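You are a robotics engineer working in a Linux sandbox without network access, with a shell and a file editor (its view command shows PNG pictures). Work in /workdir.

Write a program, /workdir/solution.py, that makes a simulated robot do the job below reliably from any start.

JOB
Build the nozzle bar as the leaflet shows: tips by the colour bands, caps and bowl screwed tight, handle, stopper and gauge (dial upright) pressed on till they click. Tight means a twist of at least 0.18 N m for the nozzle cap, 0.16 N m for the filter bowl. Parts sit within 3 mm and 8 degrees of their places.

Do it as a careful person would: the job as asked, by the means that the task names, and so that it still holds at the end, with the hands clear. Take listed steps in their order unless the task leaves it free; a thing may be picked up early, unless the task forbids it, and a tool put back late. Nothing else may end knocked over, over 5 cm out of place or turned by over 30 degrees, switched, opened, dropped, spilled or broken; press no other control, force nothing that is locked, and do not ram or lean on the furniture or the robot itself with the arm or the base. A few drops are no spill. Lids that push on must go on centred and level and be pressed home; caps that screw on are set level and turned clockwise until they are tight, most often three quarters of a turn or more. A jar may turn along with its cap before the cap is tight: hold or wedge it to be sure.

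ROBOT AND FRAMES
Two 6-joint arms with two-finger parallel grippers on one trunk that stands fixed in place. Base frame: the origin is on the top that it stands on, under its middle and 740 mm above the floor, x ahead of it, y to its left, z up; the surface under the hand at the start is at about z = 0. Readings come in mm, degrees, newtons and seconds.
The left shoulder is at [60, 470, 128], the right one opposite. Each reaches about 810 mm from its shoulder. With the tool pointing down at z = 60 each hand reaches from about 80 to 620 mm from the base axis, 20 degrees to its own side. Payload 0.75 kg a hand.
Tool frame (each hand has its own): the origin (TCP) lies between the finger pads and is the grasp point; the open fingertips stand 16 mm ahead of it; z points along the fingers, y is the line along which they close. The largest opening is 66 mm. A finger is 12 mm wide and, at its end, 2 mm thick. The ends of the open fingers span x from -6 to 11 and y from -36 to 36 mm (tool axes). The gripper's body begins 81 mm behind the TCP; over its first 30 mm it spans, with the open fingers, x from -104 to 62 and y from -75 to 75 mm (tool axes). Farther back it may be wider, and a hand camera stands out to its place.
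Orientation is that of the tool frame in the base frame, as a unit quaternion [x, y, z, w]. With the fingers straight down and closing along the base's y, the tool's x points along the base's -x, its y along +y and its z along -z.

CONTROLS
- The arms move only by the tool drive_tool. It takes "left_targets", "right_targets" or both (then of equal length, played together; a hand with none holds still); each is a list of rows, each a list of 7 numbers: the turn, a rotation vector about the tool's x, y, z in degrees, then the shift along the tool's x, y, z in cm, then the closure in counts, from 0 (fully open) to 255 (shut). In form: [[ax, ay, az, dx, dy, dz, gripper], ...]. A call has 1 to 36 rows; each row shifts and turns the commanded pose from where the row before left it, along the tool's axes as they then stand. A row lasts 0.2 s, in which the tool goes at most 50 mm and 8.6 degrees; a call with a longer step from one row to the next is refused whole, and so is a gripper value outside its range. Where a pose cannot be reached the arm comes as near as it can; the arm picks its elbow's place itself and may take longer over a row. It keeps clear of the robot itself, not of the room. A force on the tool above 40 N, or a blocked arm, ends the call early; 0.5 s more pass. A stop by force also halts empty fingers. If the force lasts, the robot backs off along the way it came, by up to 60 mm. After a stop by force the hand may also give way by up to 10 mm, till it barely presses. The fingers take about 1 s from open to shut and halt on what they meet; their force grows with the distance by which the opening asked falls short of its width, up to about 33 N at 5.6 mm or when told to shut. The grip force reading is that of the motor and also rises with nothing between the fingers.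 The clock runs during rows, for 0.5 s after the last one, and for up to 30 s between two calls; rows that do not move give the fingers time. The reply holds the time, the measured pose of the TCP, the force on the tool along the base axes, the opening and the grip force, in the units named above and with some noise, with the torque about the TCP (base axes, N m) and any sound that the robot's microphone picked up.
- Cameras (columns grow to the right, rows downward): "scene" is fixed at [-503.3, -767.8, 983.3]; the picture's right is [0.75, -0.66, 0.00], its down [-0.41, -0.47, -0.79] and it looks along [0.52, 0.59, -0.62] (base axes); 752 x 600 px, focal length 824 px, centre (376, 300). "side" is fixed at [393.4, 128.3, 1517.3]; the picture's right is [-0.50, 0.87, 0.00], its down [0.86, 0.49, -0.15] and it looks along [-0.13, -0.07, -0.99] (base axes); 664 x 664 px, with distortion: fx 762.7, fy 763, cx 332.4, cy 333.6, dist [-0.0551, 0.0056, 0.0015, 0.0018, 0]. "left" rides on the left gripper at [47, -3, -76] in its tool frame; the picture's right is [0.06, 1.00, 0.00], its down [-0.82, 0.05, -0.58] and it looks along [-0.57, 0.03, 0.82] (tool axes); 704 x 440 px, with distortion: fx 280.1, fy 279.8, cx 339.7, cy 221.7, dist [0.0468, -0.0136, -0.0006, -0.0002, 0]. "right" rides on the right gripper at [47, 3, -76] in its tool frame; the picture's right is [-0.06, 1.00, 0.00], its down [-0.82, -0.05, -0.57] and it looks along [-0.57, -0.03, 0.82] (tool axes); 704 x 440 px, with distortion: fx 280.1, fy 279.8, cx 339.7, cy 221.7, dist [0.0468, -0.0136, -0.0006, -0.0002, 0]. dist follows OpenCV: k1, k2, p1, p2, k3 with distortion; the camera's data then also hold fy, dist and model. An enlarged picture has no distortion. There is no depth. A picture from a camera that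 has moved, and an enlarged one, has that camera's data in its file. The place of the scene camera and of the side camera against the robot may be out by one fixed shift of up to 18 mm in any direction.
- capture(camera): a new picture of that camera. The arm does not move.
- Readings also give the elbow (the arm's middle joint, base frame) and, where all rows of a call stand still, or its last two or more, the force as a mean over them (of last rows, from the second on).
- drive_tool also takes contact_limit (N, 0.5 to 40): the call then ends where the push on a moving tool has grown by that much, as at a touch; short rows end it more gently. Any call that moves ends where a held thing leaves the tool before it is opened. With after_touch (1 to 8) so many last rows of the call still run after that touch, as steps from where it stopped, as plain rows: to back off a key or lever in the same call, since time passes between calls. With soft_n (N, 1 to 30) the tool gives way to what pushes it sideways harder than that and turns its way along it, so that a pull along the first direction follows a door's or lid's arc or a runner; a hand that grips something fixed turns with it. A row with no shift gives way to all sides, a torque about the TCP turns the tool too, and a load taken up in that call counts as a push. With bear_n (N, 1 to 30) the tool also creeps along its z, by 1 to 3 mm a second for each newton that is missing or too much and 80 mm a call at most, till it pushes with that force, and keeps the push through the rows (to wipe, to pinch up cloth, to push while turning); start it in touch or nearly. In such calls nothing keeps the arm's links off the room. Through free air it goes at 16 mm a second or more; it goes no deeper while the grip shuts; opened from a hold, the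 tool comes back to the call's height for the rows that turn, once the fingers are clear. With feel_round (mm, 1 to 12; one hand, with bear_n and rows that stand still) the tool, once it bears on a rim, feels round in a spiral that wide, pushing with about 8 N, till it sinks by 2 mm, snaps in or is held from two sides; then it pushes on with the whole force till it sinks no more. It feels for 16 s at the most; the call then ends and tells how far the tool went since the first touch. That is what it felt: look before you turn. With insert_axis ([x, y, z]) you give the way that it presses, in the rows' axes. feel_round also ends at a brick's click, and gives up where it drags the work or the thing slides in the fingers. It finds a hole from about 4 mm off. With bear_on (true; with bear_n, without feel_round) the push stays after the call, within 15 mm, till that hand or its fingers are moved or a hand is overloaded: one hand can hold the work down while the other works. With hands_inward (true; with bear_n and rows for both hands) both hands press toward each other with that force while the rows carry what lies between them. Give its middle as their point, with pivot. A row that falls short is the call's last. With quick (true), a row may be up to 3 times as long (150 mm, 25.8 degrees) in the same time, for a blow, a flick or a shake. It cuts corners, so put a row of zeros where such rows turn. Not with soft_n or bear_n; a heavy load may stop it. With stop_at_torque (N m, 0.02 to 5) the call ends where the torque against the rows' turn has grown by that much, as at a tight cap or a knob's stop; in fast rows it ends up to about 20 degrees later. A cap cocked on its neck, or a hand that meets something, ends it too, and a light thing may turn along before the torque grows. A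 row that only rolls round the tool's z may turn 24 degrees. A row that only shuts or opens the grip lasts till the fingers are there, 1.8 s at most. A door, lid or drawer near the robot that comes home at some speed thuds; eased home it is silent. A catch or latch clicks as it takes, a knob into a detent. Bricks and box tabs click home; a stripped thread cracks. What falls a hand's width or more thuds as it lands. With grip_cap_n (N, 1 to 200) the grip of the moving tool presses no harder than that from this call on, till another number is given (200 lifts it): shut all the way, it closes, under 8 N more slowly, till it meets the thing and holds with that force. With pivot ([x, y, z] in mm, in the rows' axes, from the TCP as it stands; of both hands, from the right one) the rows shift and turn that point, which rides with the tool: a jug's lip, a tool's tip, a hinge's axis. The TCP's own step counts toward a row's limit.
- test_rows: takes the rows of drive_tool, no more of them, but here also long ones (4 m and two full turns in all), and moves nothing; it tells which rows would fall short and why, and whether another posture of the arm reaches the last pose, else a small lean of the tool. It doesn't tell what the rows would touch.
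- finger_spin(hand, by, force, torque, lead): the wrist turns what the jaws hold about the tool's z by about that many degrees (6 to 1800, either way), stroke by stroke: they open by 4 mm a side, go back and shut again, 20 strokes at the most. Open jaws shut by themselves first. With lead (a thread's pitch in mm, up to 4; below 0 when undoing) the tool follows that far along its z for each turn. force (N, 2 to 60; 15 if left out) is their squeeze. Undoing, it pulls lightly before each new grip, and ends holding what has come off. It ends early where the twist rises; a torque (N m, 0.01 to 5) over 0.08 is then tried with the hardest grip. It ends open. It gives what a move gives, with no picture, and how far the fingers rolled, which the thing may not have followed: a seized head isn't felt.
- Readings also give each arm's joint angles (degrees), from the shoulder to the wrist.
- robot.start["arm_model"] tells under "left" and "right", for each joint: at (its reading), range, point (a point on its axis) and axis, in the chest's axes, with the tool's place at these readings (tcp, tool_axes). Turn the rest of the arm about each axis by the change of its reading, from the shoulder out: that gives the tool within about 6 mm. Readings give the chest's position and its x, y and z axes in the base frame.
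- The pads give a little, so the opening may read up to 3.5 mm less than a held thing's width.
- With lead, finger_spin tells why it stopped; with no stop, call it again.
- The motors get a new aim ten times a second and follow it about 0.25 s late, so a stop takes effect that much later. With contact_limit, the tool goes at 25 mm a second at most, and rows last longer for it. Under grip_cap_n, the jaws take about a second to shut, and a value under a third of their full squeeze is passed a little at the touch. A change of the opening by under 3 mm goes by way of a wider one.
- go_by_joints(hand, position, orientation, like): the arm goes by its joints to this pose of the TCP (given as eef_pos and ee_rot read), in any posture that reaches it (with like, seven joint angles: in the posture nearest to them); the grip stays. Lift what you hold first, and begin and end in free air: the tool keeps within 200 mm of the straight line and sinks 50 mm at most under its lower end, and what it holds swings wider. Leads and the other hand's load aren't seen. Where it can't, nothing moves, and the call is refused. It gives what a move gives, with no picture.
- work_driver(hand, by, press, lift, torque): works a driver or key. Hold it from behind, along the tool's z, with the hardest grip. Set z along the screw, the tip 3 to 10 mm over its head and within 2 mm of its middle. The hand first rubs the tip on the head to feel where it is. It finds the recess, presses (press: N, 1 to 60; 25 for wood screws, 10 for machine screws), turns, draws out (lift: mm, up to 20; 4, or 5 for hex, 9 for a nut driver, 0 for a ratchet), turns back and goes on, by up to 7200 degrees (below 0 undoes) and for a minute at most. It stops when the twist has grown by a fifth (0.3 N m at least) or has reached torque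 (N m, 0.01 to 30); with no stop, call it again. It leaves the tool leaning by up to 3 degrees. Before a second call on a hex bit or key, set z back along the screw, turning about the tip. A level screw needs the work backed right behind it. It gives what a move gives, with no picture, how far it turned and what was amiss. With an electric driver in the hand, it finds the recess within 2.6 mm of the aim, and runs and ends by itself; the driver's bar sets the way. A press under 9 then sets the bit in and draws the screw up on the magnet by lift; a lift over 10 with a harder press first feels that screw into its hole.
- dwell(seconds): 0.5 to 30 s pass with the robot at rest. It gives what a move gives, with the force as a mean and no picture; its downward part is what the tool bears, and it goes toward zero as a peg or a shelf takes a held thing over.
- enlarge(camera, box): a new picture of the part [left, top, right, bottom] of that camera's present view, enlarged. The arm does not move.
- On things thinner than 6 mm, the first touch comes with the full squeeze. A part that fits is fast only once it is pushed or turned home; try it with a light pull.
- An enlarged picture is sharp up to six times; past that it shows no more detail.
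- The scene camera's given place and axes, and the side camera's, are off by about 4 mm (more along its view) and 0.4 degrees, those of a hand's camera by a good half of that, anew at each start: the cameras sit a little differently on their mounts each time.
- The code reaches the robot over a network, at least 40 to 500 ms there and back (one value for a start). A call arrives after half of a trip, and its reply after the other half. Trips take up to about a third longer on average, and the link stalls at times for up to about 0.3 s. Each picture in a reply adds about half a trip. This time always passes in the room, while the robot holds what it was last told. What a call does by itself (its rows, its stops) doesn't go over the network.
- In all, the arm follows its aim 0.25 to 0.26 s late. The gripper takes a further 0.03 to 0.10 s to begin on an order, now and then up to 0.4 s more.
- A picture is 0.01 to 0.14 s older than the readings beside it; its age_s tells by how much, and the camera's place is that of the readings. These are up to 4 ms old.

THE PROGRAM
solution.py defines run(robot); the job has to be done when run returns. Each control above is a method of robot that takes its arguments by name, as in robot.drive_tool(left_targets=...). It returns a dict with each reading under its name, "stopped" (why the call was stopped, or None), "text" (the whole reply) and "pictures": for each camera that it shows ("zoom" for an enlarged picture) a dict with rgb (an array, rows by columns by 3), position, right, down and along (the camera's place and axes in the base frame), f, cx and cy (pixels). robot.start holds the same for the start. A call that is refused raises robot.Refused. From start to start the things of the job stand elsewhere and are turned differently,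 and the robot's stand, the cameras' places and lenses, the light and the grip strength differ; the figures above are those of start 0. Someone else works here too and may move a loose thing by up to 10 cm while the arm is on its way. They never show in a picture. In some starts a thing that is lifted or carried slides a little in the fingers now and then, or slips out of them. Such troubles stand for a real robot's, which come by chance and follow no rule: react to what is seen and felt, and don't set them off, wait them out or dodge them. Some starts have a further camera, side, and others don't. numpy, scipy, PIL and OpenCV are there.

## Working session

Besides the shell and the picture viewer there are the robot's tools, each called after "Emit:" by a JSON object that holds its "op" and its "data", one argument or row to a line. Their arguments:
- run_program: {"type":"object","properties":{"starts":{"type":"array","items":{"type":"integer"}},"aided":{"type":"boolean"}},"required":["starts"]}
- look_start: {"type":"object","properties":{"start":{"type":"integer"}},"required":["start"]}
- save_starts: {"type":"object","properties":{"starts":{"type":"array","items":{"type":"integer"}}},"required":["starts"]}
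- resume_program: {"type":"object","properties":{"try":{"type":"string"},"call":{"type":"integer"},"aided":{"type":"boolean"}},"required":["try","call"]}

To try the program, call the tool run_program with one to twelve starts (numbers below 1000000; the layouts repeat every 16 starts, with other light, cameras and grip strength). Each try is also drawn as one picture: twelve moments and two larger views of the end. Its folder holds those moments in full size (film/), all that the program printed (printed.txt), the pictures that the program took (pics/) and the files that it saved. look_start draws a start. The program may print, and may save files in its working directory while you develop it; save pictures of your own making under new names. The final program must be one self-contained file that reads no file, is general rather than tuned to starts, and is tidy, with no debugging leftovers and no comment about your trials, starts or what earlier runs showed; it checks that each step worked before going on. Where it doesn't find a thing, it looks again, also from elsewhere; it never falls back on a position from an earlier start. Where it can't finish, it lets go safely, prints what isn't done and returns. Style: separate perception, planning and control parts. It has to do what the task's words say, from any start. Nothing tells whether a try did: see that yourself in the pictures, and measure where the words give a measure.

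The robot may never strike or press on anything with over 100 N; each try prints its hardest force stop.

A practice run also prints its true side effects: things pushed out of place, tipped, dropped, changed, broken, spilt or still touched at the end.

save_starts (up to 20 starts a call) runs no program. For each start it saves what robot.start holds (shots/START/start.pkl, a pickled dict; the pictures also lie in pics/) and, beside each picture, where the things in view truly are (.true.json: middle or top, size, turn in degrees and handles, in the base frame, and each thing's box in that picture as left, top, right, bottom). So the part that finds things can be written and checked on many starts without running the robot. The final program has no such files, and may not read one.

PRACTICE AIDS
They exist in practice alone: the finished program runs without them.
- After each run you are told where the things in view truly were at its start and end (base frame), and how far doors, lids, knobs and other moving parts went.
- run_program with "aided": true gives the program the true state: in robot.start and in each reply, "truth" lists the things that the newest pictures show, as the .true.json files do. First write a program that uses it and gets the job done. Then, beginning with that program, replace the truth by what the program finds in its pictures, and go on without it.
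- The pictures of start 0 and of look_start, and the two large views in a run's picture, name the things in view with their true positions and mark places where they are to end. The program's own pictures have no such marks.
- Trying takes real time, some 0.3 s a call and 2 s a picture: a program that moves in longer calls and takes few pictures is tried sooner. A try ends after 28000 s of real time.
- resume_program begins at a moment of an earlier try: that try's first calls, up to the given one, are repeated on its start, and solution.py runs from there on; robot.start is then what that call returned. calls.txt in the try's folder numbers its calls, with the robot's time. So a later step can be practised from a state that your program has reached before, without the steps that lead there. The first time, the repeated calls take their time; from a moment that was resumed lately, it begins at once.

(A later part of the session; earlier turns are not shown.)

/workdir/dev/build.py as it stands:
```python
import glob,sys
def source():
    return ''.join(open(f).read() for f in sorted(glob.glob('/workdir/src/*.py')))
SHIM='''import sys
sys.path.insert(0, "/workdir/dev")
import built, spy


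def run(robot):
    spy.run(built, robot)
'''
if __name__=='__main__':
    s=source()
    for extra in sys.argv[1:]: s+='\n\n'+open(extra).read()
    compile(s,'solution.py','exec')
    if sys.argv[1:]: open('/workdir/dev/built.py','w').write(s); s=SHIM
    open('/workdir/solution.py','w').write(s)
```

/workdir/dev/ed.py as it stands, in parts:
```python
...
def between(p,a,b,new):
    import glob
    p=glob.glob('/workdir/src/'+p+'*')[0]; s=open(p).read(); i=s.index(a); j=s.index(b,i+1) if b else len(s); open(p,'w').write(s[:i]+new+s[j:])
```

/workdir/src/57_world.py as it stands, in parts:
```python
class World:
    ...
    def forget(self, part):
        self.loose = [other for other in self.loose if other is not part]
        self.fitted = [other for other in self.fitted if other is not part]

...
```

```bash
cd /workdir; cat src/70_arm* src/75_crew*
```

```text
# ======================================================================================
# Control: one arm and its camera
# ======================================================================================

class Setback(Exception):
    """Something didn't go as planned; the step is begun again from what is seen then."""


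# How far each joint may hang in its gears.
GEAR_PLAY = np.array([0.3, 0.2, 0.2, 0.3, 0.3, 0.4]) * DEG
FULL_GRIP = 200


def closure_for(opening):
    return int(round(255 * (1 - np.clip(opening / FULL_OPENING, 0, 1))))


def row_for(step, closure):
    return [*map(float, step[3:] / DEG), *map(float, step[:3] / 10), closure]


class Arm:
    """An arm with what is known of its true place: the base's pose in the world, an offset for each
    joint's reading, and the camera's mount. Its paths are lists of joint readings."""

    def __init__(self, robot, hand):
        self.robot, self.hand = robot, hand
        start = robot.start
        shoulder = np.add(start["chest position"], start["arm_model"][hand]["point"][1])
        self.linkage = Linkage(shoulder.round(), hand == "left")
        self.base, self.offsets = np.eye(4), np.zeros(6)
        self.doubt = np.diag(np.r_[np.diag(spread((15, 15, 2), (0.1, 0.1, 1))),
                                   (np.array([1.5, 1.5, 1.5, 3, 3, 3]) * DEG) ** 2])
        self.trail, self.closure, self.latched = np.zeros(6), 0, False
        self.note(start)
        self.lens = View(start["pictures"][hand])
        self.mount = inverse(self.linkage.pose(self.angles)) @ self.lens.camera

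    def note(self, reply):
        """Takes in a reply's readings; the tool's pose sharpens those of the joints."""
        self.reply = reply
        angles = np.delete(self.read("joint angles"), 2) * DEG
        told = frame(self.read("eef_pos"), Rotation.from_quat(self.read("ee_rot")).as_matrix())
        slopes, weights = self.linkage.jacobian(angles), np.linalg.inv(spread(0.1, 0.04))
        self.angles = angles + np.linalg.solve(slopes.T @ weights @ slopes + np.eye(6) / (0.03 * DEG) ** 2,
                                               slopes.T @ weights @ change(self.linkage.pose(angles), told))
        self.opening = float(self.read("opening"))
        return self.listen(reply)

    def listen(self, reply):
        """Notes a catch that snaps in or pops out again."""
        for sound in re.findall("snap|pop", " ".join(re.findall("heard.*", reply.get("text", "")))):
            self.latched = sound == "snap"
        return reply

    def read(self, name):
        return np.array(self.reply[f"{self.hand}_{name}"], float)

    @property
    def push(self):
        """The force with which the tool bears down on something."""
        return self.read("contact_force")[2]

    # ----- where it is

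    def pose(self, angles):
        return self.base @ self.linkage.pose(angles + self.offsets)

    def angles_for(self, tool):
        return self.linkage.angles(inverse(self.base) @ tool) - self.offsets

    @property
    def tool(self):
        return self.pose(self.angles)

    @property
    def camera(self):
        return self.tool @ self.mount

    def slopes(self, thing):
        """How a thing's pose, as the camera sees it, changes with the base's pose and the offsets."""
        joints = adjoint(inverse(thing) @ self.tool) @ self.linkage.jacobian(self.angles + self.offsets)
        return -np.c_[adjoint(inverse(thing) @ self.base), joints]

    def looseness(self, thing):
        """The covariance of a thing's pose in the camera's axes that no calibration removes."""
        joints = self.slopes(thing)[:, 6:] * GEAR_PLAY
        lever = adjoint(inverse(thing) @ self.camera)
        return joints @ joints.T + lever @ spread(0.5, 0.25) @ lever.T

    def uncertainty(self, thing):
        slopes = self.slopes(thing)
        return slopes @ self.doubt @ slopes.T + self.looseness(thing)

    def calibrate(self, thing, found):
        """Learns from a fit of a thing whose pose in the world is known."""
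        slopes = self.slopes(thing)
        noise = self.looseness(thing) + found.covariance
        gain = self.doubt @ slopes.T @ np.linalg.inv(slopes @ self.doubt @ slopes.T + noise)
        step = gain @ change(thing, found.pose)
        self.base, self.offsets = self.base @ nudge(step[:6]), self.offsets + step[6:]
        self.doubt = self.doubt - gain @ slopes @ self.doubt

    # ----- looking

    def view(self, picture):
        view = View(picture, self.lens.table)
        view.camera, view.riders = self.camera, placed(finger_solids(self.opening, *FINGER_BULK), inverse(self.mount))
        return view

    def picture(self):
        self.lens = self.view(self.listen(self.robot.capture(camera=self.hand))["pictures"][self.hand])
        return self.lens

    def close_up(self, points, zoom=2.0):
        """An enlarged picture about the middle of some points in the world."""
        self.lens.camera = self.camera
        pixels = self.lens.pixels(points)
        half = self.lens.size / zoom / 2
        middle = np.clip((pixels.min(0) + pixels.max(0)) / 2, half, self.lens.size - half)
        reply = self.robot.enlarge(camera=self.hand, box=[int(v) for v in (*middle - half, *middle + half)])
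        return self.view(self.listen(reply)["pictures"]["zoom"])

    def find_mount(self):
        """Measures where the camera sits on the hand, from a picture of the fingers."""
        self.open_to(30)
        view = self.close_up([carry(self.tool, (4, 0, 8))], 3)
        view.riders = []
        found = fit(view, finger_solids(self.opening, *FINGER_OUTLINE), self.tool, spread(2.5, 0.2))
        if found.score > 0.1:
            self.mount[:3, 3] = carry(inverse(found.pose), view.eye)
        self.open_to(FULL_OPENING)

    # ----- moving

    def call(self, control, **arguments):
        try:
            return self.note(control(**arguments))
        except self.robot.Refused as refusal:
            raise Setback(str(refusal)) from refusal

    def drive(self, rows, **options):
        return self.call(self.robot.drive_tool, **{f"{self.hand}_targets": rows}, **options)

    def rest(self, count):
        return [[0, 0, 0, 0, 0, 0, self.closure]] * count

    def rows(self, path, stride):
        """Rows along a path that lead each joint by its friction, and the lead they end with."""
        corners = np.array([self.angles, *path])
        lengths = [max(np.linalg.norm(step[:3]) / stride, np.linalg.norm(step[3:]) / (stride * 0.17 * DEG), 1e-6)
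                   for step in (change(self.linkage.pose(a), self.linkage.pose(b)) for a, b in zip(corners, path))]
        marks = np.r_[0, np.cumsum(lengths)]
        count = max(int(np.ceil(marks[-1])), 1) + (2 if marks[-1] > 2 else 0)
        pace = np.cumsum(np.minimum(np.minimum(np.arange(1, count + 1), np.arange(count, 0, -1)), 3))
        way = np.array([np.interp(pace / pace[-1] * marks[-1], marks, joint) for joint in corners.T]).T
        rows, trail, last, friction = [], self.trail, self.angles, self.linkage.friction(path[-1])
        command = self.linkage.pose(last + trail)
        for angles in way:
            moving = np.abs(angles - last) > 0.15 * friction
            trail, last = np.where(moving, np.sign(angles - last) * friction, trail), np.where(moving, angles, last)
            step = change(command, self.linkage.pose(last + trail))
            command = command @ nudge(step)
            rows.append(row_for(step, self.closure))
        return rows, trail

    def follow(self, path, stride=35.0, **options):
        """Goes along a path, at most a stride in a row; tells why it was stopped, if it was."""
        rows, trail = self.rows(path, stride)
        short = np.abs(path[-1] - self.angles).max() < 2 * DEG
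        rows += self.rest(1)
        for first in range(0, len(rows), 36):
            stopped = self.drive(rows[first:first + 36], **options)["stopped"]
            if stopped:
                self.trail = np.zeros(6)
                return stopped
        friction = self.linkage.friction(self.angles)
        self.trail = np.clip(trail + path[-1] - self.angles, -friction, friction) if short else trail
        return None

    def line(self, goal, start=None):
        """The straight path to a pose."""
        start = self.tool if start is None else start
        step = change(start, goal)
        count = int(np.linalg.norm(step[:3]) / 8 + np.linalg.norm(step[3:]) / (3 * DEG)) + 1
        return [self.angles_for(blend(start, goal, (k + 1) / count)) for k in range(count)]

    def glide(self, goal, stride):
        """Goes straight to a pose, leaning the tool if it is out of reach otherwise."""
        goal = within_reach(self, goal)
        if goal is None:
            raise Setback("a pose is out of reach")
        return self.follow(self.line(goal), stride)

    def can_reach(self, poses, opening):
        """Whether the controller would take the hand through these poses to the last one."""
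        told = [self.linkage.pose(angles) for angles in (self.angles, *map(self.angles_for, poses))]
        rows = [row_for(change(a, b), closure_for(opening)) for a, b in zip(told, told[1:])]
        return f"row {len(rows)}:" not in self.robot.test_rows(**{f"{self.hand}_targets": rows})["text"]

    def swing_to(self, goal):
        """Goes to a pose by the joints, high over the table."""
        self.follow(np.linspace(self.angles, self.angles_for(goal), 8)[1:])

    def miss(self, goal, point):
        return carry(goal, point) - carry(self.tool, point)

    def trim(self, goal, point, upward):
        """Moves a point of the tool to its goal by few joints: sideways by the wrist, upward by the shoulder."""
        tool, joints = self.tool, [1, 3, 4, 5] if upward else [3, 4, 5]
        slopes = adjoint(frame(R=tool[:3, :3]) @ frame(-np.asarray(point))) @ self.linkage.jacobian(
            self.angles + self.offsets)[:, joints]
        wanted = np.r_[self.miss(goal, point), rotvec(goal[:3, :3] @ tool[:3, :3].T)]
        weights, angles = np.array([1, 1, upward, 5, 5, 5]), self.angles.copy()
        angles[joints] += np.linalg.lstsq(slopes * weights[:, None], wanted * weights, rcond=None)[0]
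        return self.follow([angles], 10.0)

    def settle(self, goal, point=(0, 0, 0), sideways=0.7, upward=1.5, most_push=None):
        """Brings a point of the tool to where it lies at the goal, against the joints' friction,
        unless the tool comes to bear on something."""
        most_push = self.push + 9 if most_push is None else most_push
        for _ in range(6):
            miss = self.miss(goal, point)
            askew = np.linalg.norm(change(self.tool, goal)[3:])
            if self.push > most_push and miss[2] < 0:
                return
            if np.hypot(*miss[:2]) > 3.5 or abs(miss[2]) > 6 or askew > 2 * DEG:
                stopped = self.follow(self.line(goal), 12.0)
            elif np.hypot(*miss[:2]) > sideways or abs(miss[2]) > upward:
                stopped = self.trim(goal, point, abs(miss[2]) > upward)
            else:
                return
            if stopped:
                raise Setback(stopped)

    def shift(self, way, count, **options):
        """Shifts the command by a vector of the world, whether or not the tool can follow."""
        step = way @ self.tool[:3, :3] / count / 10
        return self.drive([[0, 0, 0, *map(float, step), self.closure]] * count + self.rest(2), **options)["stopped"]

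    def feel_in(self, way):
        """Presses a held part on its socket's rim and feels round for the hole."""
        self.drive(self.rest(3), bear_n=4, feel_round=4, insert_axis=[float(v) for v in way @ self.tool[:3, :3]])
        self.trail = np.zeros(6)

    @property
    def roll(self):
        """The last joint's angle, counted about the tool's z."""
        return self.angles[5] * self.linkage.signs[5]

    @property
    def twist(self):
        """The torque with which the hand turns about the tool's z."""
        return -self.read("wrist_torque") @ self.tool[:3, 2]

    def roll_by(self, angle, opening, pitch=0.0, **options):
        """Sets the fingers, then rolls the tool along a thread of this pitch; tells how far it went."""
        count, before = int(abs(angle) / (22 * DEG)) + 1, self.roll
        first, self.closure = closure_for(opening) != self.closure, closure_for(opening)
        row = [0, 0, float(angle / count / DEG), 0, 0, float(pitch * angle / count / (20 * np.pi)), self.closure]
        if self.drive(self.rest(first) + [row] * count + self.rest(1), **options)["stopped"]:
            self.trail = np.zeros(6)
        return self.roll - before

    def open_to(self, width):
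        if closure_for(width) != self.closure:
            self.closure = closure_for(width)
            self.drive(self.rest(1), grip_cap_n=FULL_GRIP)

    def grip(self):
        self.closure = 255
        self.drive(self.rest(2), grip_cap_n=FULL_GRIP)


# ======================================================================================
# Control: getting about and looking about
# ======================================================================================

def side_of(arm):
    return 1 if arm.hand == "left" else -1


def own_side(arm, x, y, z, turn_deg=0):
    """A pose with the fingers straight down, given for the left arm and mirrored for the right."""
    return frame((x, y * side_of(arm), z), rot(EZ * turn_deg * DEG * side_of(arm)) @ np.diag([-1, 1, -1]))


def parking(arm):
    return own_side(arm, 290, 440, 260)


class Crew:
    """Both arms with what they know of the table: they get about and look about, one at a time."""

    def __init__(self, robot):
        self.robot = robot
        self.arms = [Arm(robot, hand) for hand in ("left", "right")]
        self.cameras = [name for name in ("scene", "side") if name in robot.start["pictures"]]
        self.world = World()
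        self.planner = Planner(self.world, self.arms)

    # ----- getting about

    def travel(self, arm, goal, load=None):
        for other in self.arms:
            if other is not arm:
                self.park(other)
        self.move(arm, goal, load)

    def park(self, arm):
        if np.linalg.norm(arm.miss(parking(arm), (0, 0, 0))) > 60:
            self.move(arm, parking(arm))

    def move(self, arm, goal, load=None):
        goal = within_reach(arm, goal)
        path = None if goal is None else self.planner.route(arm, goal, load)
        if path is None:
            raise Setback("no clear way for the arm")
        stopped = arm.follow(path)
        if stopped:
            raise Setback(stopped)

    # ----- the survey

    def fixed_views(self):
        return [View(self.robot.capture(camera=name)["pictures"][name]) for name in self.cameras]

    def survey(self):
        """Finds the bar, the rack and the leaflet, and calibrates both arms on the bar."""
        for arm in self.arms:
            arm.swing_to(parking(arm))
            arm.find_mount()
        fixed_views, world = self.fixed_views(), self.world
        world.spot_bar(fixed_views)
        views = [self.first_sight(arm) for arm in self.arms]
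        world.spot_furniture(fixed_views + views)
        for arm in self.arms:
            for y, z, turn in ((110, 170, -60), (200, 160, 90)):
                for x in (-20, -70, -120):
                    with contextlib.suppress(Setback):
                        self.travel(arm, world.bar @ own_side(arm, x, y, z, turn))
                        views.append(self.calibrated_picture(arm))
                        break
        world.base = blend(*(arm.base for arm in self.arms), 0.5)
        world.fit_furniture(views)
        for view in views[len(self.arms):]:
            world.take_stock(view)

    def first_sight(self, arm):
        """Looks at the bar from high up and calibrates on it; if need be, spots it anew from there."""
        world = self.world
        for anew, (x, y, turn) in itertools.product((False, True), ((220, 200, -10), (160, 300, -35), (300, 330, -60))):
            arm.swing_to(own_side(arm, x, y, 250, turn))
            view = arm.picture()
            if anew and arm is self.arms[0]:
                world.spot_bar([view])
            found = fit_about(view, world.bar_model, world.bar, arm.uncertainty(world.bar), 35)
            if found.score > (0.38 if anew else 0.3) and found.count > 100:
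                arm.calibrate(world.bar, found)
                view.camera = arm.camera
                arm.swing_to(parking(arm))
                return view
        raise Setback("the bar can't be found")

    def calibrated_picture(self, arm):
        """A wide picture; if it shows enough of the bar, the arm is calibrated on it."""
        view = arm.picture()
        found = self.world.fit_bar(view, arm.uncertainty(self.world.bar))
        if found.score > 0.3 and found.count > 150:
            arm.calibrate(self.world.bar, found)
            view.camera = arm.camera
        return view

    # ----- finding parts

    def look_at(self, point, distance, away_from=None):
        """Takes stock about a point, if an arm can look there."""
        arm, tool = self.planner.vantage(np.asarray(point, float), distance, away_from=away_from)
        if arm:
            self.travel(arm, tool)
            arm.open_to(FULL_OPENING)
            self.world.take_stock(self.calibrated_picture(arm))

    def search(self, enough, near=None, thorough=False):
        """Looks over the table until enough is found, if possible beginning near a point. A thorough
        search also looks closer, from two sides, and under the bar."""
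        def rows(xs, ys):
            return [np.array([x, y, BEAM_FOOT]) for number, y in enumerate(ys) for x in xs[::1 if number % 2 else -1]]

        looks = [(0, point, 180, None) for point in rows((130, 330, 530), (470, 200, -200, -470))]
        if thorough:
            close = rows((60, 200, 340, 480, 620), np.arange(540, -541, -180))
            looks += [(delay, point, 130, side) for delay, side in ((60, EX), (160, -EX)) for point in close]
            looks += [(100, carry(self.world.bar, (0, y, 6)), 110, None) for y in np.linspace(-225, 225, 4)]
        if near is not None:
            looks.sort(key=lambda look: look[0] + np.linalg.norm(look[1] - near))
        obstacles = Obstacles(self.world.furniture)
        for _, point, distance, away_from in looks:
            if enough():
                return
            if obstacles.gap(point[None], np.zeros(1)) > -15:
                with contextlib.suppress(Setback):
                    self.look_at(point, distance, away_from)

    def examine(self, arm, part):
        """Looks closely at a part that is expected under the hand; what is found takes its place."""
        world = self.world
        view = arm.close_up([part.middle])
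        if world.in_pocket(part) and pocket_is_filled(view, world.rack, world.solids(part)) is not False:
            return part
        world.forget(part)
        kinds = [kind for kind in KINDS if kind.paint == part.kind.paint]
        found = recognise(view, view.pixels(part.middle), kinds, world.solids(), world.rack, closely=True)
        if found:
            read_dial(view, found)
            world.loose.append(found)
        else:
            world.mirages.append(part)
        return found

    def pinpoint(self, arm, part):
        """The pose of a part just under the fingers, as this arm sees it."""
        world = self.world
        view = arm.close_up([part.middle])
        if world.in_pocket(part):
            found = fit(view, RACK, world.rack, arm.uncertainty(world.rack), part.solids)
            found.pose = found.pose @ STOPPER_POCKET
        else:
            found = refit(view, part, world.solids(part), 4 if part in world.fitted else 3)
        if found.score < 0.15 or np.linalg.norm(carry(found.pose, part.kind.middle) - part.middle) > 11:
            raise Setback(f"the {part.kind.name} has moved")
        return found.pose
```

```bash
cd /workdir; cat src/78_turner* src/80_fitter*
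```

```text
# ======================================================================================
# Control: screwing
# ======================================================================================

THREAD_PITCH = 2.0
TIGHT_TWIST, LEAST_TWIST = 0.28, 0.2  # N m beyond the wrist's friction: aimed at, and accepted if the pads slip
# Width times squeeze, in N mm, at which the pads slip before a thread is strained.
RUNNING_CLUTCH, TIGHTENING_CLUTCH = 640.0, 950.0


class Turner:
    """Turns a part on its thread in strokes between two rolls of the wrist, and counts the angle."""

    def __init__(self, arm, width, stroke, wound):
        self.arm, self.width, self.wound = arm, width, wound
        self.first, self.last = stroke
        self.drags, self.start = [0.09], (arm.tool, arm.roll, wound)

    def go_back(self, roll):
        """Rolls the open fingers back, and brings them to the height to which the part has sunk."""
        arm, (tool, first_roll, first_wound) = self.arm, self.start
        arm.roll_by(roll - arm.roll, self.width + 9, grip_cap_n=FULL_GRIP)
        sunk = np.clip(THREAD_PITCH * (self.wound - first_wound) / (2 * np.pi), -6, 6)
        arm.settle(lifted(tool, -sunk) @ frame(R=rot(EZ * (arm.roll - first_roll))), sideways=2.5, upward=3.5)

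    def turn(self, angle, **options):
        self.wound += self.arm.roll_by(angle, 0, THREAD_PITCH, **options)
        if self.arm.opening < self.width - 7:
            raise Setback("the fingers have lost the part")

    @property
    def twist(self):
        return self.arm.twist - np.median(self.drags)

    def undo(self):
        while self.wound > -np.pi:
            self.go_back(self.last)
            self.turn(self.first - self.last)
            if self.arm.reply["stopped"]:
                raise Setback("the part won't come undone")
        self.wound = 0

    def screw_on(self, most):
        """Runs the part on with a light grip and tightens it where it resists; tells whether it is tight."""
        for _ in range(int(most / (self.last - self.first)) + 1):
            self.go_back(self.first)
            self.turn(self.last - self.first, grip_cap_n=RUNNING_CLUTCH / self.width, stop_at_torque=0.1)
            if not self.arm.reply["stopped"] and self.twist < 0.12:
                self.drags.append(self.arm.twist)
            elif self.tighten():
                return True
        return False

    def tighten(self):
        self.go_back(self.first)
        twists = []
        while len(twists) < 28 and self.arm.roll < self.last:
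            self.turn(2.5 * DEG, grip_cap_n=TIGHTENING_CLUTCH / self.width)
            twists.append(self.twist)
            if len(twists) > 2 and np.mean(twists[-3:]) > TIGHT_TWIST:
                return True
            if len(twists) > 9 and np.mean(twists[-4:]) < 0.06:
                return False
        return np.mean(twists[-6:]) > LEAST_TWIST


# ======================================================================================
# Control: handling the parts
# ======================================================================================

@dataclass(eq=False)
class Step:
    """A part to go into a socket at y along the bar. The heights are those of its foot: where it
    meets the socket, where it comes to rest by itself and where it is home."""
    name: str
    kind: Kind
    y: float
    entry: float
    rest: float
    home: float
    finish: str = ""
    covers: "Step" = None
    part: Part = None
    done: bool = False
    last_seen: np.ndarray = None
    tries: int = 0
    pressed: bool = False  # whether its part has been pressed since it was put on
    wound: float = 0.0  # the angle by which its part has been screwed on


class Fitter:
    def __init__(self, crew):
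        self.crew, self.world, self.planner = crew, crew.world, crew.planner
        self.grasp = self.load = None

    @property
    def held(self):
        return Part(self.load.kind, self.grasp.arm.tool @ self.grasp.hold, dial_read=self.load.dial_read)

    # ----- picking up

    def approach(self, part, plan):
        """Looks at a part until the plan gives a grasp for what is seen, and goes over it; tells the part
        as it was seen last, and the grasp if there is one."""
        seen_by = None
        for _ in range(4):
            grasp = self.reachable_grasp(part, plan, seen_by)
            if grasp:
                arm, hover = grasp.arm, backed(grasp.tool(part.pose), 50)
                offset = change(arm.tool, hover)
                if arm is seen_by and np.linalg.norm(offset[:3]) < 25 and np.linalg.norm(offset[3:]) < 25 * DEG:
                    return part, grasp
                if angle_between(part.middle - carry(hover, arm.mount[:3, 3]), -EZ) > 38 * DEG:
                    if arm is seen_by:
                        self.crew.travel(arm, hover)
                        self.crew.calibrated_picture(arm)
                        return part, grasp
                    arm, hover = self.planner.vantage(part.middle, 75, [arm])
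            elif seen_by:
                break
            else:
                arm, hover = self.planner.vantage(part.middle, 75)
            if not arm:
                break
            self.crew.travel(arm, hover)
            arm.open_to(FULL_OPENING if not grasp else max(grasp.opening, 40))
            kind, seen_by = part.kind, arm
            part = self.look_again(arm, part)
            if not part or part.kind is not kind:
                self.planner.failures += [(arm, hover), (arm, backed(hover, -50))]
                raise Setback(f"the {kind.name} isn't where it was")
        return part, None

    def reachable_grasp(self, part, plan, arm):
        """The plan's grasp; for an arm that is over the part, one that its controller allows."""
        for _ in range(12):
            grasp = plan(part)
            if not grasp or grasp.arm is not arm:
                return grasp
            tool = grasp.tool(part.pose)
            if not near_robot(self.crew.arms, part.middle) or arm.can_reach([backed(tool, 50), tool], grasp.opening):
                return grasp
            self.planner.barred.append((arm, tool))
        return None

    def look_again(self, arm, part):
        view = self.crew.calibrated_picture(arm)
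        if part in self.world.fitted:
            return part
        self.world.take_stock(view)
        near = [other for other in self.world.loose if other.kind.paint == part.kind.paint
                and np.linalg.norm(other.middle - part.middle) < 25]
        return self.crew.examine(arm, near[0] if near else part)

    def close_in(self, part, grasp):
        """From over a part, brings the open fingers round it and shuts them; tells where it is."""
        arm, kind = grasp.arm, part.kind
        arm.open_to(grasp.opening)
        arm.glide(backed(grasp.tool(part.pose), 24), 14.0)
        pose = self.crew.pinpoint(arm, part)
        pose = upright(pose) if part in self.world.fitted else pose
        goal = grasp.tool(pose)
        arm.settle(backed(goal, 20), kind.pad, sideways=1.5, upward=5)
        if self.reach_down(arm, goal, kind.pad):
            arm.grip()
            if arm.opening > grasp.width + 2 and kind.deepest > 0:
                arm.open_to(grasp.opening)
                self.reach_down(arm, frame(2 * pose[:3, 2]) @ arm.tool, kind.pad)
                arm.grip()
            if grasp.width - 4.5 < arm.opening < grasp.width + 2:
                grasp.hold, grasp.score = between_fingers(inverse(arm.tool) @ pose, kind), 0
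                return Part(kind, pose, dial_read=part.dial_read)
            if arm.opening < 4 and part in self.world.loose:
                self.world.forget(part)
        self.planner.failures.append((arm, goal))
        arm.open_to(grasp.opening)
        raise Setback(f"the fingers haven't got the {kind.name} as they should")

    def reach_down(self, arm, goal, point):
        """Lowers the open fingers to a pose, or to the table if that is as low; tells whether they got there."""
        touch = arm.push + 4
        for _ in range(2):
            if arm.miss(goal, point)[2] < -4 and arm.push < touch + 3:
                arm.follow(arm.line(goal), 8.0)
        if arm.miss(goal, point)[2] < -4:
            return False
        on_table = carry(goal, grid(PAD_XS, [0], [PAD_END]))[:, 2].min() < 1.5
        arm.settle(goal, point, sideways=0.8 if on_table else 1.3, upward=1.3, most_push=touch)
        for _ in range(3 * on_table):
            if arm.push < touch - 1:
                arm.shift(-1.5 * EZ, 1)
        return True

    def shove(self, part):
        """Moves a loose part out of a tight place, if that can be done."""
        shove = self.planner.shove(part) if part in self.world.loose else None
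        if not shove and self.planner.brush < 6:
            self.planner.brush += 2.5
            return
        self.world.forget(part)
        self.planner.brush = 0
        if not shove:
            return
        arm, start = shove.arm, shove.start
        self.planner.failures.append((arm, start))
        self.crew.travel(arm, backed(start, 40))
        arm.open_to(shove.opening)
        self.crew.calibrated_picture(arm)
        arm.glide(backed(start, 8), 10.0)
        arm.settle(start, (0, 0, PAD_END), sideways=1.2, upward=1.5)
        if shove.pinches:
            arm.grip()
        arm.glide(frame(shove.stroke) @ start, 10.0)
        arm.open_to(shove.opening)
        self.back_off(arm)
        self.world.loose.append(Part(part.kind, frame(shove.stroke) @ part.pose))

    def pick(self, part, step):
        step.last_seen = part.middle
        part, grasp = self.approach(part, lambda part: self.planner.choose_grasp(part, step))
        if not grasp:
            self.shove(part)
            raise Setback(f"the {part.kind.name} can't be gripped where it lay")
        gripped = self.close_in(part, grasp)
        self.world.forget(part)
        self.grasp, self.load, step.part, self.planner.brush = grasp, gripped, None, 0
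        grasp.arm.glide(self.planner.way_out(grasp, part), 12.0)
        self.check_grip()
        self.see_load(grasp.arm.close_up([self.held.middle]), either_way_up=part.kind in (CAP, HANDLE))

    @property
    def has_load(self):
        return bool(self.load) and self.grasp.arm.opening > self.grasp.width - 7

    def check_grip(self):
        if not self.has_load:
            raise Setback(f"the {self.load.kind.name} has slipped from the fingers")

    def see_load(self, view, either_way_up=False):
        """Measures how the part sits in the fingers, which shade it; it may have slid or pivoted."""
        grasp, held, others = self.grasp, self.held, self.world.solids()
        axes = grasp.arm.tool @ frame(held.kind.pad)

        def fit_from(guess, shift, turn):
            return fit(view, held.kind.solids, guess, spread_at(guess, axes, shift, turn), others,
                       slack=held.kind.slack, shade=1.0)

        found = fit_from(held.pose, (1, 0.5, 1.2), (0.7, 1.2, 3))
        pivots = (0,) if found.score > max(0.85 * grasp.score, 0.25) else (0, -13, 13, -26, 26)
        guesses = [axes @ frame(R=rot(EY * pivot * DEG)) @ inverse(axes) @ held.pose for pivot in pivots]
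        loose = max((fit_from(guess, (3, 0.7, 5), (1.5, 10, 10)) for guess in guesses), key=lambda option: option.score)
        found = loose if loose.score > 1.15 * found.score + 0.03 else found
        if either_way_up:
            over = fit_from(found.pose @ held.kind.flip, 1, 1.5)
            found = over if over.score > 1.04 * found.score + 0.005 else found
        self.load.pose, grasp.score = found.pose, max(grasp.score, found.score)
        read_dial(view, self.load)
        grasp.hold = inverse(grasp.arm.tool) @ self.load.pose

    # ----- putting down

    def carry_to(self, pose):
        self.crew.travel(self.grasp.arm, self.grasp.tool(pose), Part(self.load.kind, self.grasp.hold))
        self.check_grip()

    def release(self):
        """Opens the fingers and backs off; tells where the part was let go."""
        arm, part = self.grasp.arm, self.held
        self.grasp = self.load = None
        arm.open_to(arm.opening + 11)
        self.back_off(arm)
        return part

    def back_off(self, arm):
        arm.glide(backed(arm.tool, 38), 12.0)

    def set_down(self, pose):
        """Looks whether a spot on the table is free, and if so puts the held part there."""
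        arm, kind = self.grasp.arm, self.load.kind
        self.carry_to(lifted(pose, 66))
        view = arm.picture()
        self.see_load(arm.close_up([self.held.middle]))
        view.riders += placed(kind.solids, inverse(arm.mount) @ self.grasp.hold)
        self.world.take_stock(view)
        if not self.planner.has_room(self.grasp, kind, pose):
            return False
        arm.settle(self.grasp.tool(lifted(pose, 6)), self.grasp.hold[:3, 3], sideways=3, upward=3)
        arm.glide(self.grasp.tool(lifted(pose, -3.5)), 3.0)
        self.check_grip()
        self.release()
        self.world.loose.append(Part(kind, pose))
        return True

    def sight_socket(self, step):
        """Measures the held part and the bar in one picture; tells the bar's pose. If the part hides
        much of the bar, a wide picture helps."""
        arm, world = self.grasp.arm, self.world
        view = arm.close_up([self.held.middle, carry(world.bar, (0, step.y, step.entry - 15))])
        self.see_load(view)
        doubt = arm.uncertainty(world.bar)
        found = world.fit_bar(view, doubt, self.held.solids)
        if found.count < 300:
            wide = world.fit_bar(arm.picture(), doubt, self.held.solids)
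            if wide.score > 0.2:
                doubt = np.linalg.inv(np.linalg.inv(doubt) + 0.5 * wide.information)
                found = world.fit_bar(view, doubt, self.held.solids, wide.pose)
        if found.score < 0.12:
            raise Setback("the socket can't be made out")
        return found.pose

    def insert(self, step, pose):
        """Aims the held part at its socket by sight and lowers it in; tells whether it went in."""
        arm = self.grasp.arm
        turn = (inverse(self.world.bar) @ pose)[:3, :3]

        def goal(height):
            return self.grasp.tool(bar @ frame((0, step.y, height), turn))

        def foot():
            return (inverse(bar) @ self.held.pose)[2, 3]

        def lower(height):
            arm.follow(arm.line(frame(bar[:3, 2] * (height - foot())) @ arm.tool), 4.0)
            self.check_grip()

        def lower_past(height, rim):
            lower(height)
            if foot() > rim and lean(self.grasp.hold) < 26 * DEG:
                arm.feel_in(-bar[:3, 2])
                lower(height)
            return foot() < rim

        self.carry_to(lifted(pose, step.entry + 18 - step.rest))
        for _ in range(2):
            bar = self.sight_socket(step)
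            if not within_range(arm.angles_for(goal(step.entry + 4)), -4 * DEG):
                return False
            arm.settle(goal(step.entry + 4), self.grasp.hold[:3, 3], sideways=0.6, upward=2.5)
        self.check_grip()
        if lower_past(step.entry - 8, step.entry - 3.2):
            lower_past(step.rest - 2, step.rest + 3 if step.finish == "screw" else np.inf)
            bar = self.sight_socket(step)
            axis = inverse(bar) @ self.held.pose
            offset = carry(axis, (0, 0, step.entry - foot()))[:2] - (0, step.y)
            if foot() < 0.45 * step.entry + 0.55 * step.rest and np.linalg.norm(offset) < 3.5:
                return True
        arm.follow(arm.line(lifted(arm.tool, step.entry + 14 - foot())), 8.0)
        return False

    def press(self, arm):
        """Pushes down till something clicks or the force is high, and eases off."""
        pushed = 0
        while not arm.latched and arm.push < 30 and pushed < 50:
            if arm.shift(-4 * EZ, 2):
                return
            pushed += 4
        while pushed > 0 and arm.push > 9:
            way = min(0.5 * arm.push, pushed)
            arm.shift(way * EZ, 3)
            pushed -= way

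    def deliver(self, step, socket=True):
        """Takes the held part to its socket, or to where it can be gripped better."""
        arm = self.grasp.arm
        for _ in range(4):
            placing = self.planner.choose_placing(self.grasp, step, self.load.turn_known, socket)
            arm.latched = False
            if not placing:
                break
            if not placing.in_socket:
                if self.set_down(placing.pose):
                    return
            elif self.insert(step, placing.pose):
                step.pressed = (step.finish == "press" and is_turned_right(self.held, self.world.bar)
                                and lean(self.grasp.hold) < 15 * DEG)
                if step.pressed:
                    self.press(arm)
                self.inspect(arm, step, self.release())
                if step.finish != "screw":
                    step.done = self.is_home(step) and (arm.latched or not step.finish)
                return
        raise Setback(f"the {step.kind.name} doesn't go in")

    def inspect(self, arm, step, part):
        """Sees how a part that was let go sits in its socket, and notes that."""
        world, kind = self.world, step.kind
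        world.forget(step.part)
        step.part, step.last_seen = None, part.middle
        view = arm.close_up([part.middle])
        bar = world.fit_bar(view, arm.uncertainty(world.bar), part.solids).pose
        view.camera = world.bar @ inverse(bar) @ view.camera
        pose = world.bar @ inverse(bar) @ part.pose
        seated = world.bar @ frame((0, step.y, step.rest), rot(EZ * heading((inverse(world.bar) @ pose)[:3, 0])))
        found = max((fit(view, kind.solids, guess, spread_at(guess, guess @ frame((0, 0, step.entry - step.rest)),
                                                             (0.7, 0.7, 3), (turn, turn, 5)), world.solids(), slack=kind.slack)
                     for guess, turn in ((seated, 1), (pose, 3))), key=lambda option: option.score)
        if found.score < 0.12:
            raise Setback(f"the {kind.name} isn't in its socket")
        step.part = Part(kind, found.pose)
        read_dial(view, step.part)
        world.fitted.append(step.part)

    def revisit(self, step, part):
        """Looks whether a part is in its step's socket, and notes what is seen."""
        arm, tool = self.planner.vantage(carry(self.world.bar, (0, step.y, step.rest + step.kind.height)), 45)
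        if arm:
            self.crew.travel(arm, tool)
            arm.open_to(FULL_OPENING)
            step.done = False
            self.inspect(arm, step, part)
            step.done = not step.finish and self.is_home(step)

    def is_home(self, step):
        pose = inverse(self.world.bar) @ step.part.pose
        return pose[2, 3] < step.home + 2.5 and tilt(pose) < 6 * DEG

    # ----- making fast

    def grip_seated(self, step, deeper=0):
        def plan(part):
            grasps = self.planner.grasps(part, self.planner.obstacles(part), PITCHES[:4], deeper)
            return min(grasps, key=lambda grasp: grasp.cost + lean(grasp.hold) / DEG, default=None)

        step.part.pose = upright(step.part.pose)
        part, grasp = self.approach(step.part, plan)
        if not grasp:
            raise Setback(f"no way to grip the {part.kind.name}")
        return self.close_in(part, grasp), grasp

    def screw(self, step):
        """Screws a part on till it is tight; what an earlier try has wound on is undone first."""
        part, grasp = self.grip_seated(step, deeper=4.5)
        arm, due = grasp.arm, (step.rest - step.home) / THREAD_PITCH * 2 * np.pi
        stroke = self.planner.stroke(arm, step.part, min(grasp.width + 9, FULL_OPENING))
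        if stroke[1] - stroke[0] < 30 * DEG:
            self.planner.failures.append((arm, arm.tool))
            raise Setback(f"no room to turn the {step.kind.name}")
        turner = Turner(arm, grasp.width, stroke, step.wound)
        try:
            if step.wound:
                turner.undo()
            tight = turner.screw_on(1.5 * due)
        finally:
            step.wound = turner.wound
            arm.open_to(grasp.opening)
        self.back_off(arm)
        self.inspect(arm, step, Part(part.kind, lifted(part.pose, step.home - part.pose[2, 3])))
        step.done = tight and step.wound > 0.6 * due and self.is_home(step)
        if not step.done:
            raise Setback(f"the {step.kind.name} isn't tight and home yet")

    def press_home(self, step):
        part, grasp = self.grip_seated(step)
        arm = grasp.arm
        self.grasp, self.load, step.pressed, arm.latched = grasp, part, True, False
        self.press(arm)
        self.inspect(arm, step, self.release())
        step.done = arm.latched and self.is_home(step)
        if not step.done:
            raise Setback(f"the {step.kind.name} hasn't clicked")
```

```bash
cd /workdir; cat src/90_job*; ls runs | tail -20
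```

```text
# ======================================================================================
# The job
# ======================================================================================

MOST_TRIES = 21


def job_steps(bands):
    """The leaflet's steps in their order."""
    necks = list(enumerate(NECK_YS, 1))
    strainers = [Step(f"strainer {n}", STRAINER, y, NECK_TOP, 54, 54) for n, y in necks]
    tips = [Step(f"{band} tip {n}", TIPS[band], y, 86, 80, 80, covers=under)
            for (n, y), band, under in zip(necks, bands, strainers)]
    caps = [Step(f"nozzle cap {n}", CAP, y, 105, 74, 68, "screw", under) for (n, y), under in zip(necks, tips)]
    screen = Step("filter screen", SCREEN, FILTER_Y, FILTER_TOP, 56, 56)
    return [strainers, tips, caps, [screen], [Step("filter bowl", BOWL, FILTER_Y, 114, 63.5, 58, "screw", screen)],
            [Step("valve handle", HANDLE, STEM_Y, STEM_TOP, 67, 65, "press")],
            [Step("stopper", STOPPER, STOPPER_Y, PORT_TOP, 56, 54.5, "press")],
            [Step("pressure gauge", GAUGE, GAUGE_Y, PORT_TOP, 56, 54.5, "press")]]


class Job:
    def __init__(self, robot):
        self.crew = Crew(robot)
        self.crew.survey()
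        self.world, self.fitter = self.crew.world, Fitter(self.crew)
        self.stages = job_steps(self.world.bands)
        self.steps = list(itertools.chain(*self.stages))

    def stock(self, kind):
        return [part for part in self.world.loose if part.kind is kind]

    def all_found(self):
        wanted = [step.kind for step in self.steps if not step.part]
        return all(len(self.stock(kind)) >= wanted.count(kind) for kind in wanted)

    def next_step(self):
        for stage in self.stages:
            due = [step for step in stage if not step.done and step.tries < MOST_TRIES
                   and (not step.covers or step.covers.done)]
            if due:
                return due[0]
        return None

    def part_for(self, step):
        """Of the parts that would do, the one that leaves the shortest ways for all like steps."""
        self.crew.search(lambda: self.stock(step.kind), step.last_seen, thorough=True)
        parts = self.stock(step.kind)
        if not parts:
            step.tries += MOST_TRIES // 3
            self.world.mirages.clear()
            raise Setback(f"no {step.kind.name} is to be found")
        steps = [step] + [other for other in self.steps if other.kind is step.kind and not other.part and other is not step]
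        costs = np.array([[way_cost(self.crew.arms, part.middle, carry(self.world.bar, (0, other.y, 0)))
                           + DETOUR_COST * (not stands(part)) for part in parts] for other in steps])
        costs[0] -= 1000
        return parts[linear_sum_assignment(costs)[1][0]]

    def advance(self, step):
        fitter = self.fitter
        if step.part and step.finish == "screw":
            fitter.screw(step)
        elif step.part and step.finish == "press" and not step.pressed and is_turned_right(step.part, self.world.bar):
            fitter.press_home(step)
        else:
            fitter.pick(step.part or self.part_for(step), step)
            fitter.deliver(step)

    def recover(self, step):
        """Puts down what is still held, frees the hands, and looks where a part was lost."""
        fitter, lost = self.fitter, None
        for _ in range(2):
            if fitter.has_load:
                with contextlib.suppress(Setback):
                    fitter.deliver(step, socket=False)
        with contextlib.suppress(Setback):
            if fitter.load:
                lost = fitter.held
                step.last_seen = lost.middle
                fitter.release()
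        for arm in self.crew.arms:
            with contextlib.suppress(Setback):
                if arm.tool[2, 3] < 130:
                    arm.open_to(max(arm.opening + 9, 30))
                    fitter.back_off(arm)
        if step.last_seen is not None and not step.part:
            for other in self.exposed_near(step.last_seen):
                with contextlib.suppress(Setback):
                    if other.part or other is step and lost:
                        fitter.revisit(other, other.part or lost)
            with contextlib.suppress(Setback):
                self.crew.look_at((*step.last_seen[:2], BEAM_FOOT), 150)

    def exposed_near(self, point):
        """The steps near a point whose parts would be neither fast nor covered."""
        return [step for step in self.steps if not (step.finish and step.done)
                and not any(other.covers is step and other.part for other in self.steps)
                and np.linalg.norm((carry(self.world.bar, (0, step.y, 0)) - point)[:2]) < 45]

    def work(self):
        while step := self.next_step():
            step.tries += 1
            try:
                self.advance(step)
            except Setback as setback:
                print(f"{step.name}: {setback}")
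                self.recover(step)
        for arm in self.crew.arms:
            with contextlib.suppress(Setback):
                self.crew.park(arm)


def run(robot):
    try:
        job = Job(robot)
    except Setback as setback:
        print(f"Nothing is done: {setback}")
        return
    job.crew.search(job.all_found)
    job.work()
    undone = [step.name for step in job.steps if not step.done]
    print("Not done: " + ", ".join(undone) if undone else "The nozzle bar is built.")
022_start20
023_start32
023_start33
023_start37
023_start38
023_start41
023_start43
023_start45
023_start46
024_start46
025_start48
025_start49
025_start51
025_start52
026_start54
026_start59
026_start61
027_start61
028_start61
029_start61
```

```bash
cd /workdir/dev; python3 - <<'EOF'
from ed import *
between('80', '    def shove(self, part):', '        arm, start = shove.arm, shove.start', '''    def shove(self, part):
        """Moves a loose part out of a tight place, if that can be done, and lets the hands come nearer to things."""
        planner = self.planner
        shove = planner.shove(part) if part in self.world.loose else None
        planner.brush = (planner.brush + 2.5) % 10
        if shove or not planner.brush:
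            self.world.forget(part)
        if not shove:
            return
''')
EOF
cat ed.py; grep -n "def shove" -A 26 ../src/80_fitter.py; python3 build.py x_log.py; df -h /workdir | tail -1
```

```text
def sub(p,a,b,n=1):
    import glob
    p=glob.glob('/workdir/src/'+p+'*')[0]; s=open(p).read(); assert a in s,(p,a); open(p,'w').write(s.replace(a,b,n))
def between(p,a,b,new):
    import glob
    p=glob.glob('/workdir/src/'+p+'*')[0]; s=open(p).read(); i=s.index(a); j=s.index(b,i+1) if b else len(s); open(p,'w').write(s[:i]+new+s[j:])
130:    def shove(self, part):
131-        """Moves a loose part out of a tight place, if that can be done, and lets the hands come nearer to things."""
132-        planner = self.planner
133-        shove = planner.shove(part) if part in self.world.loose else None
134-        planner.brush = (planner.brush + 2.5) % 10
135-        if shove or not planner.brush:
136-            self.world.forget(part)
137-        if not shove:
138-            return
139-        arm, start = shove.arm, shove.start
140-        self.planner.failures.append((arm, start))
141-        self.crew.travel(arm, backed(start, 40))
142-        arm.open_to(shove.opening)
143-        self.crew.calibrated_picture(arm)
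144-        arm.glide(backed(start, 8), 10.0)
145-        arm.settle(start, (0, 0, PAD_END), sideways=1.2, upward=1.5)
146-        if shove.pinches:
147-            arm.grip()
148-        arm.glide(frame(shove.stroke) @ start, 10.0)
149-        arm.open_to(shove.opening)
150-        self.back_off(arm)
151-        self.world.loose.append(Part(part.kind, frame(shove.stroke) @ part.pose))
152-
153-    def pick(self, part, step):
154-        step.last_seen = part.middle
155-        part, grasp = self.approach(part, lambda part: self.planner.choose_grasp(part, step))
156-        if not grasp:
/dev/vda        252G  8.0G   74G  10% /
```

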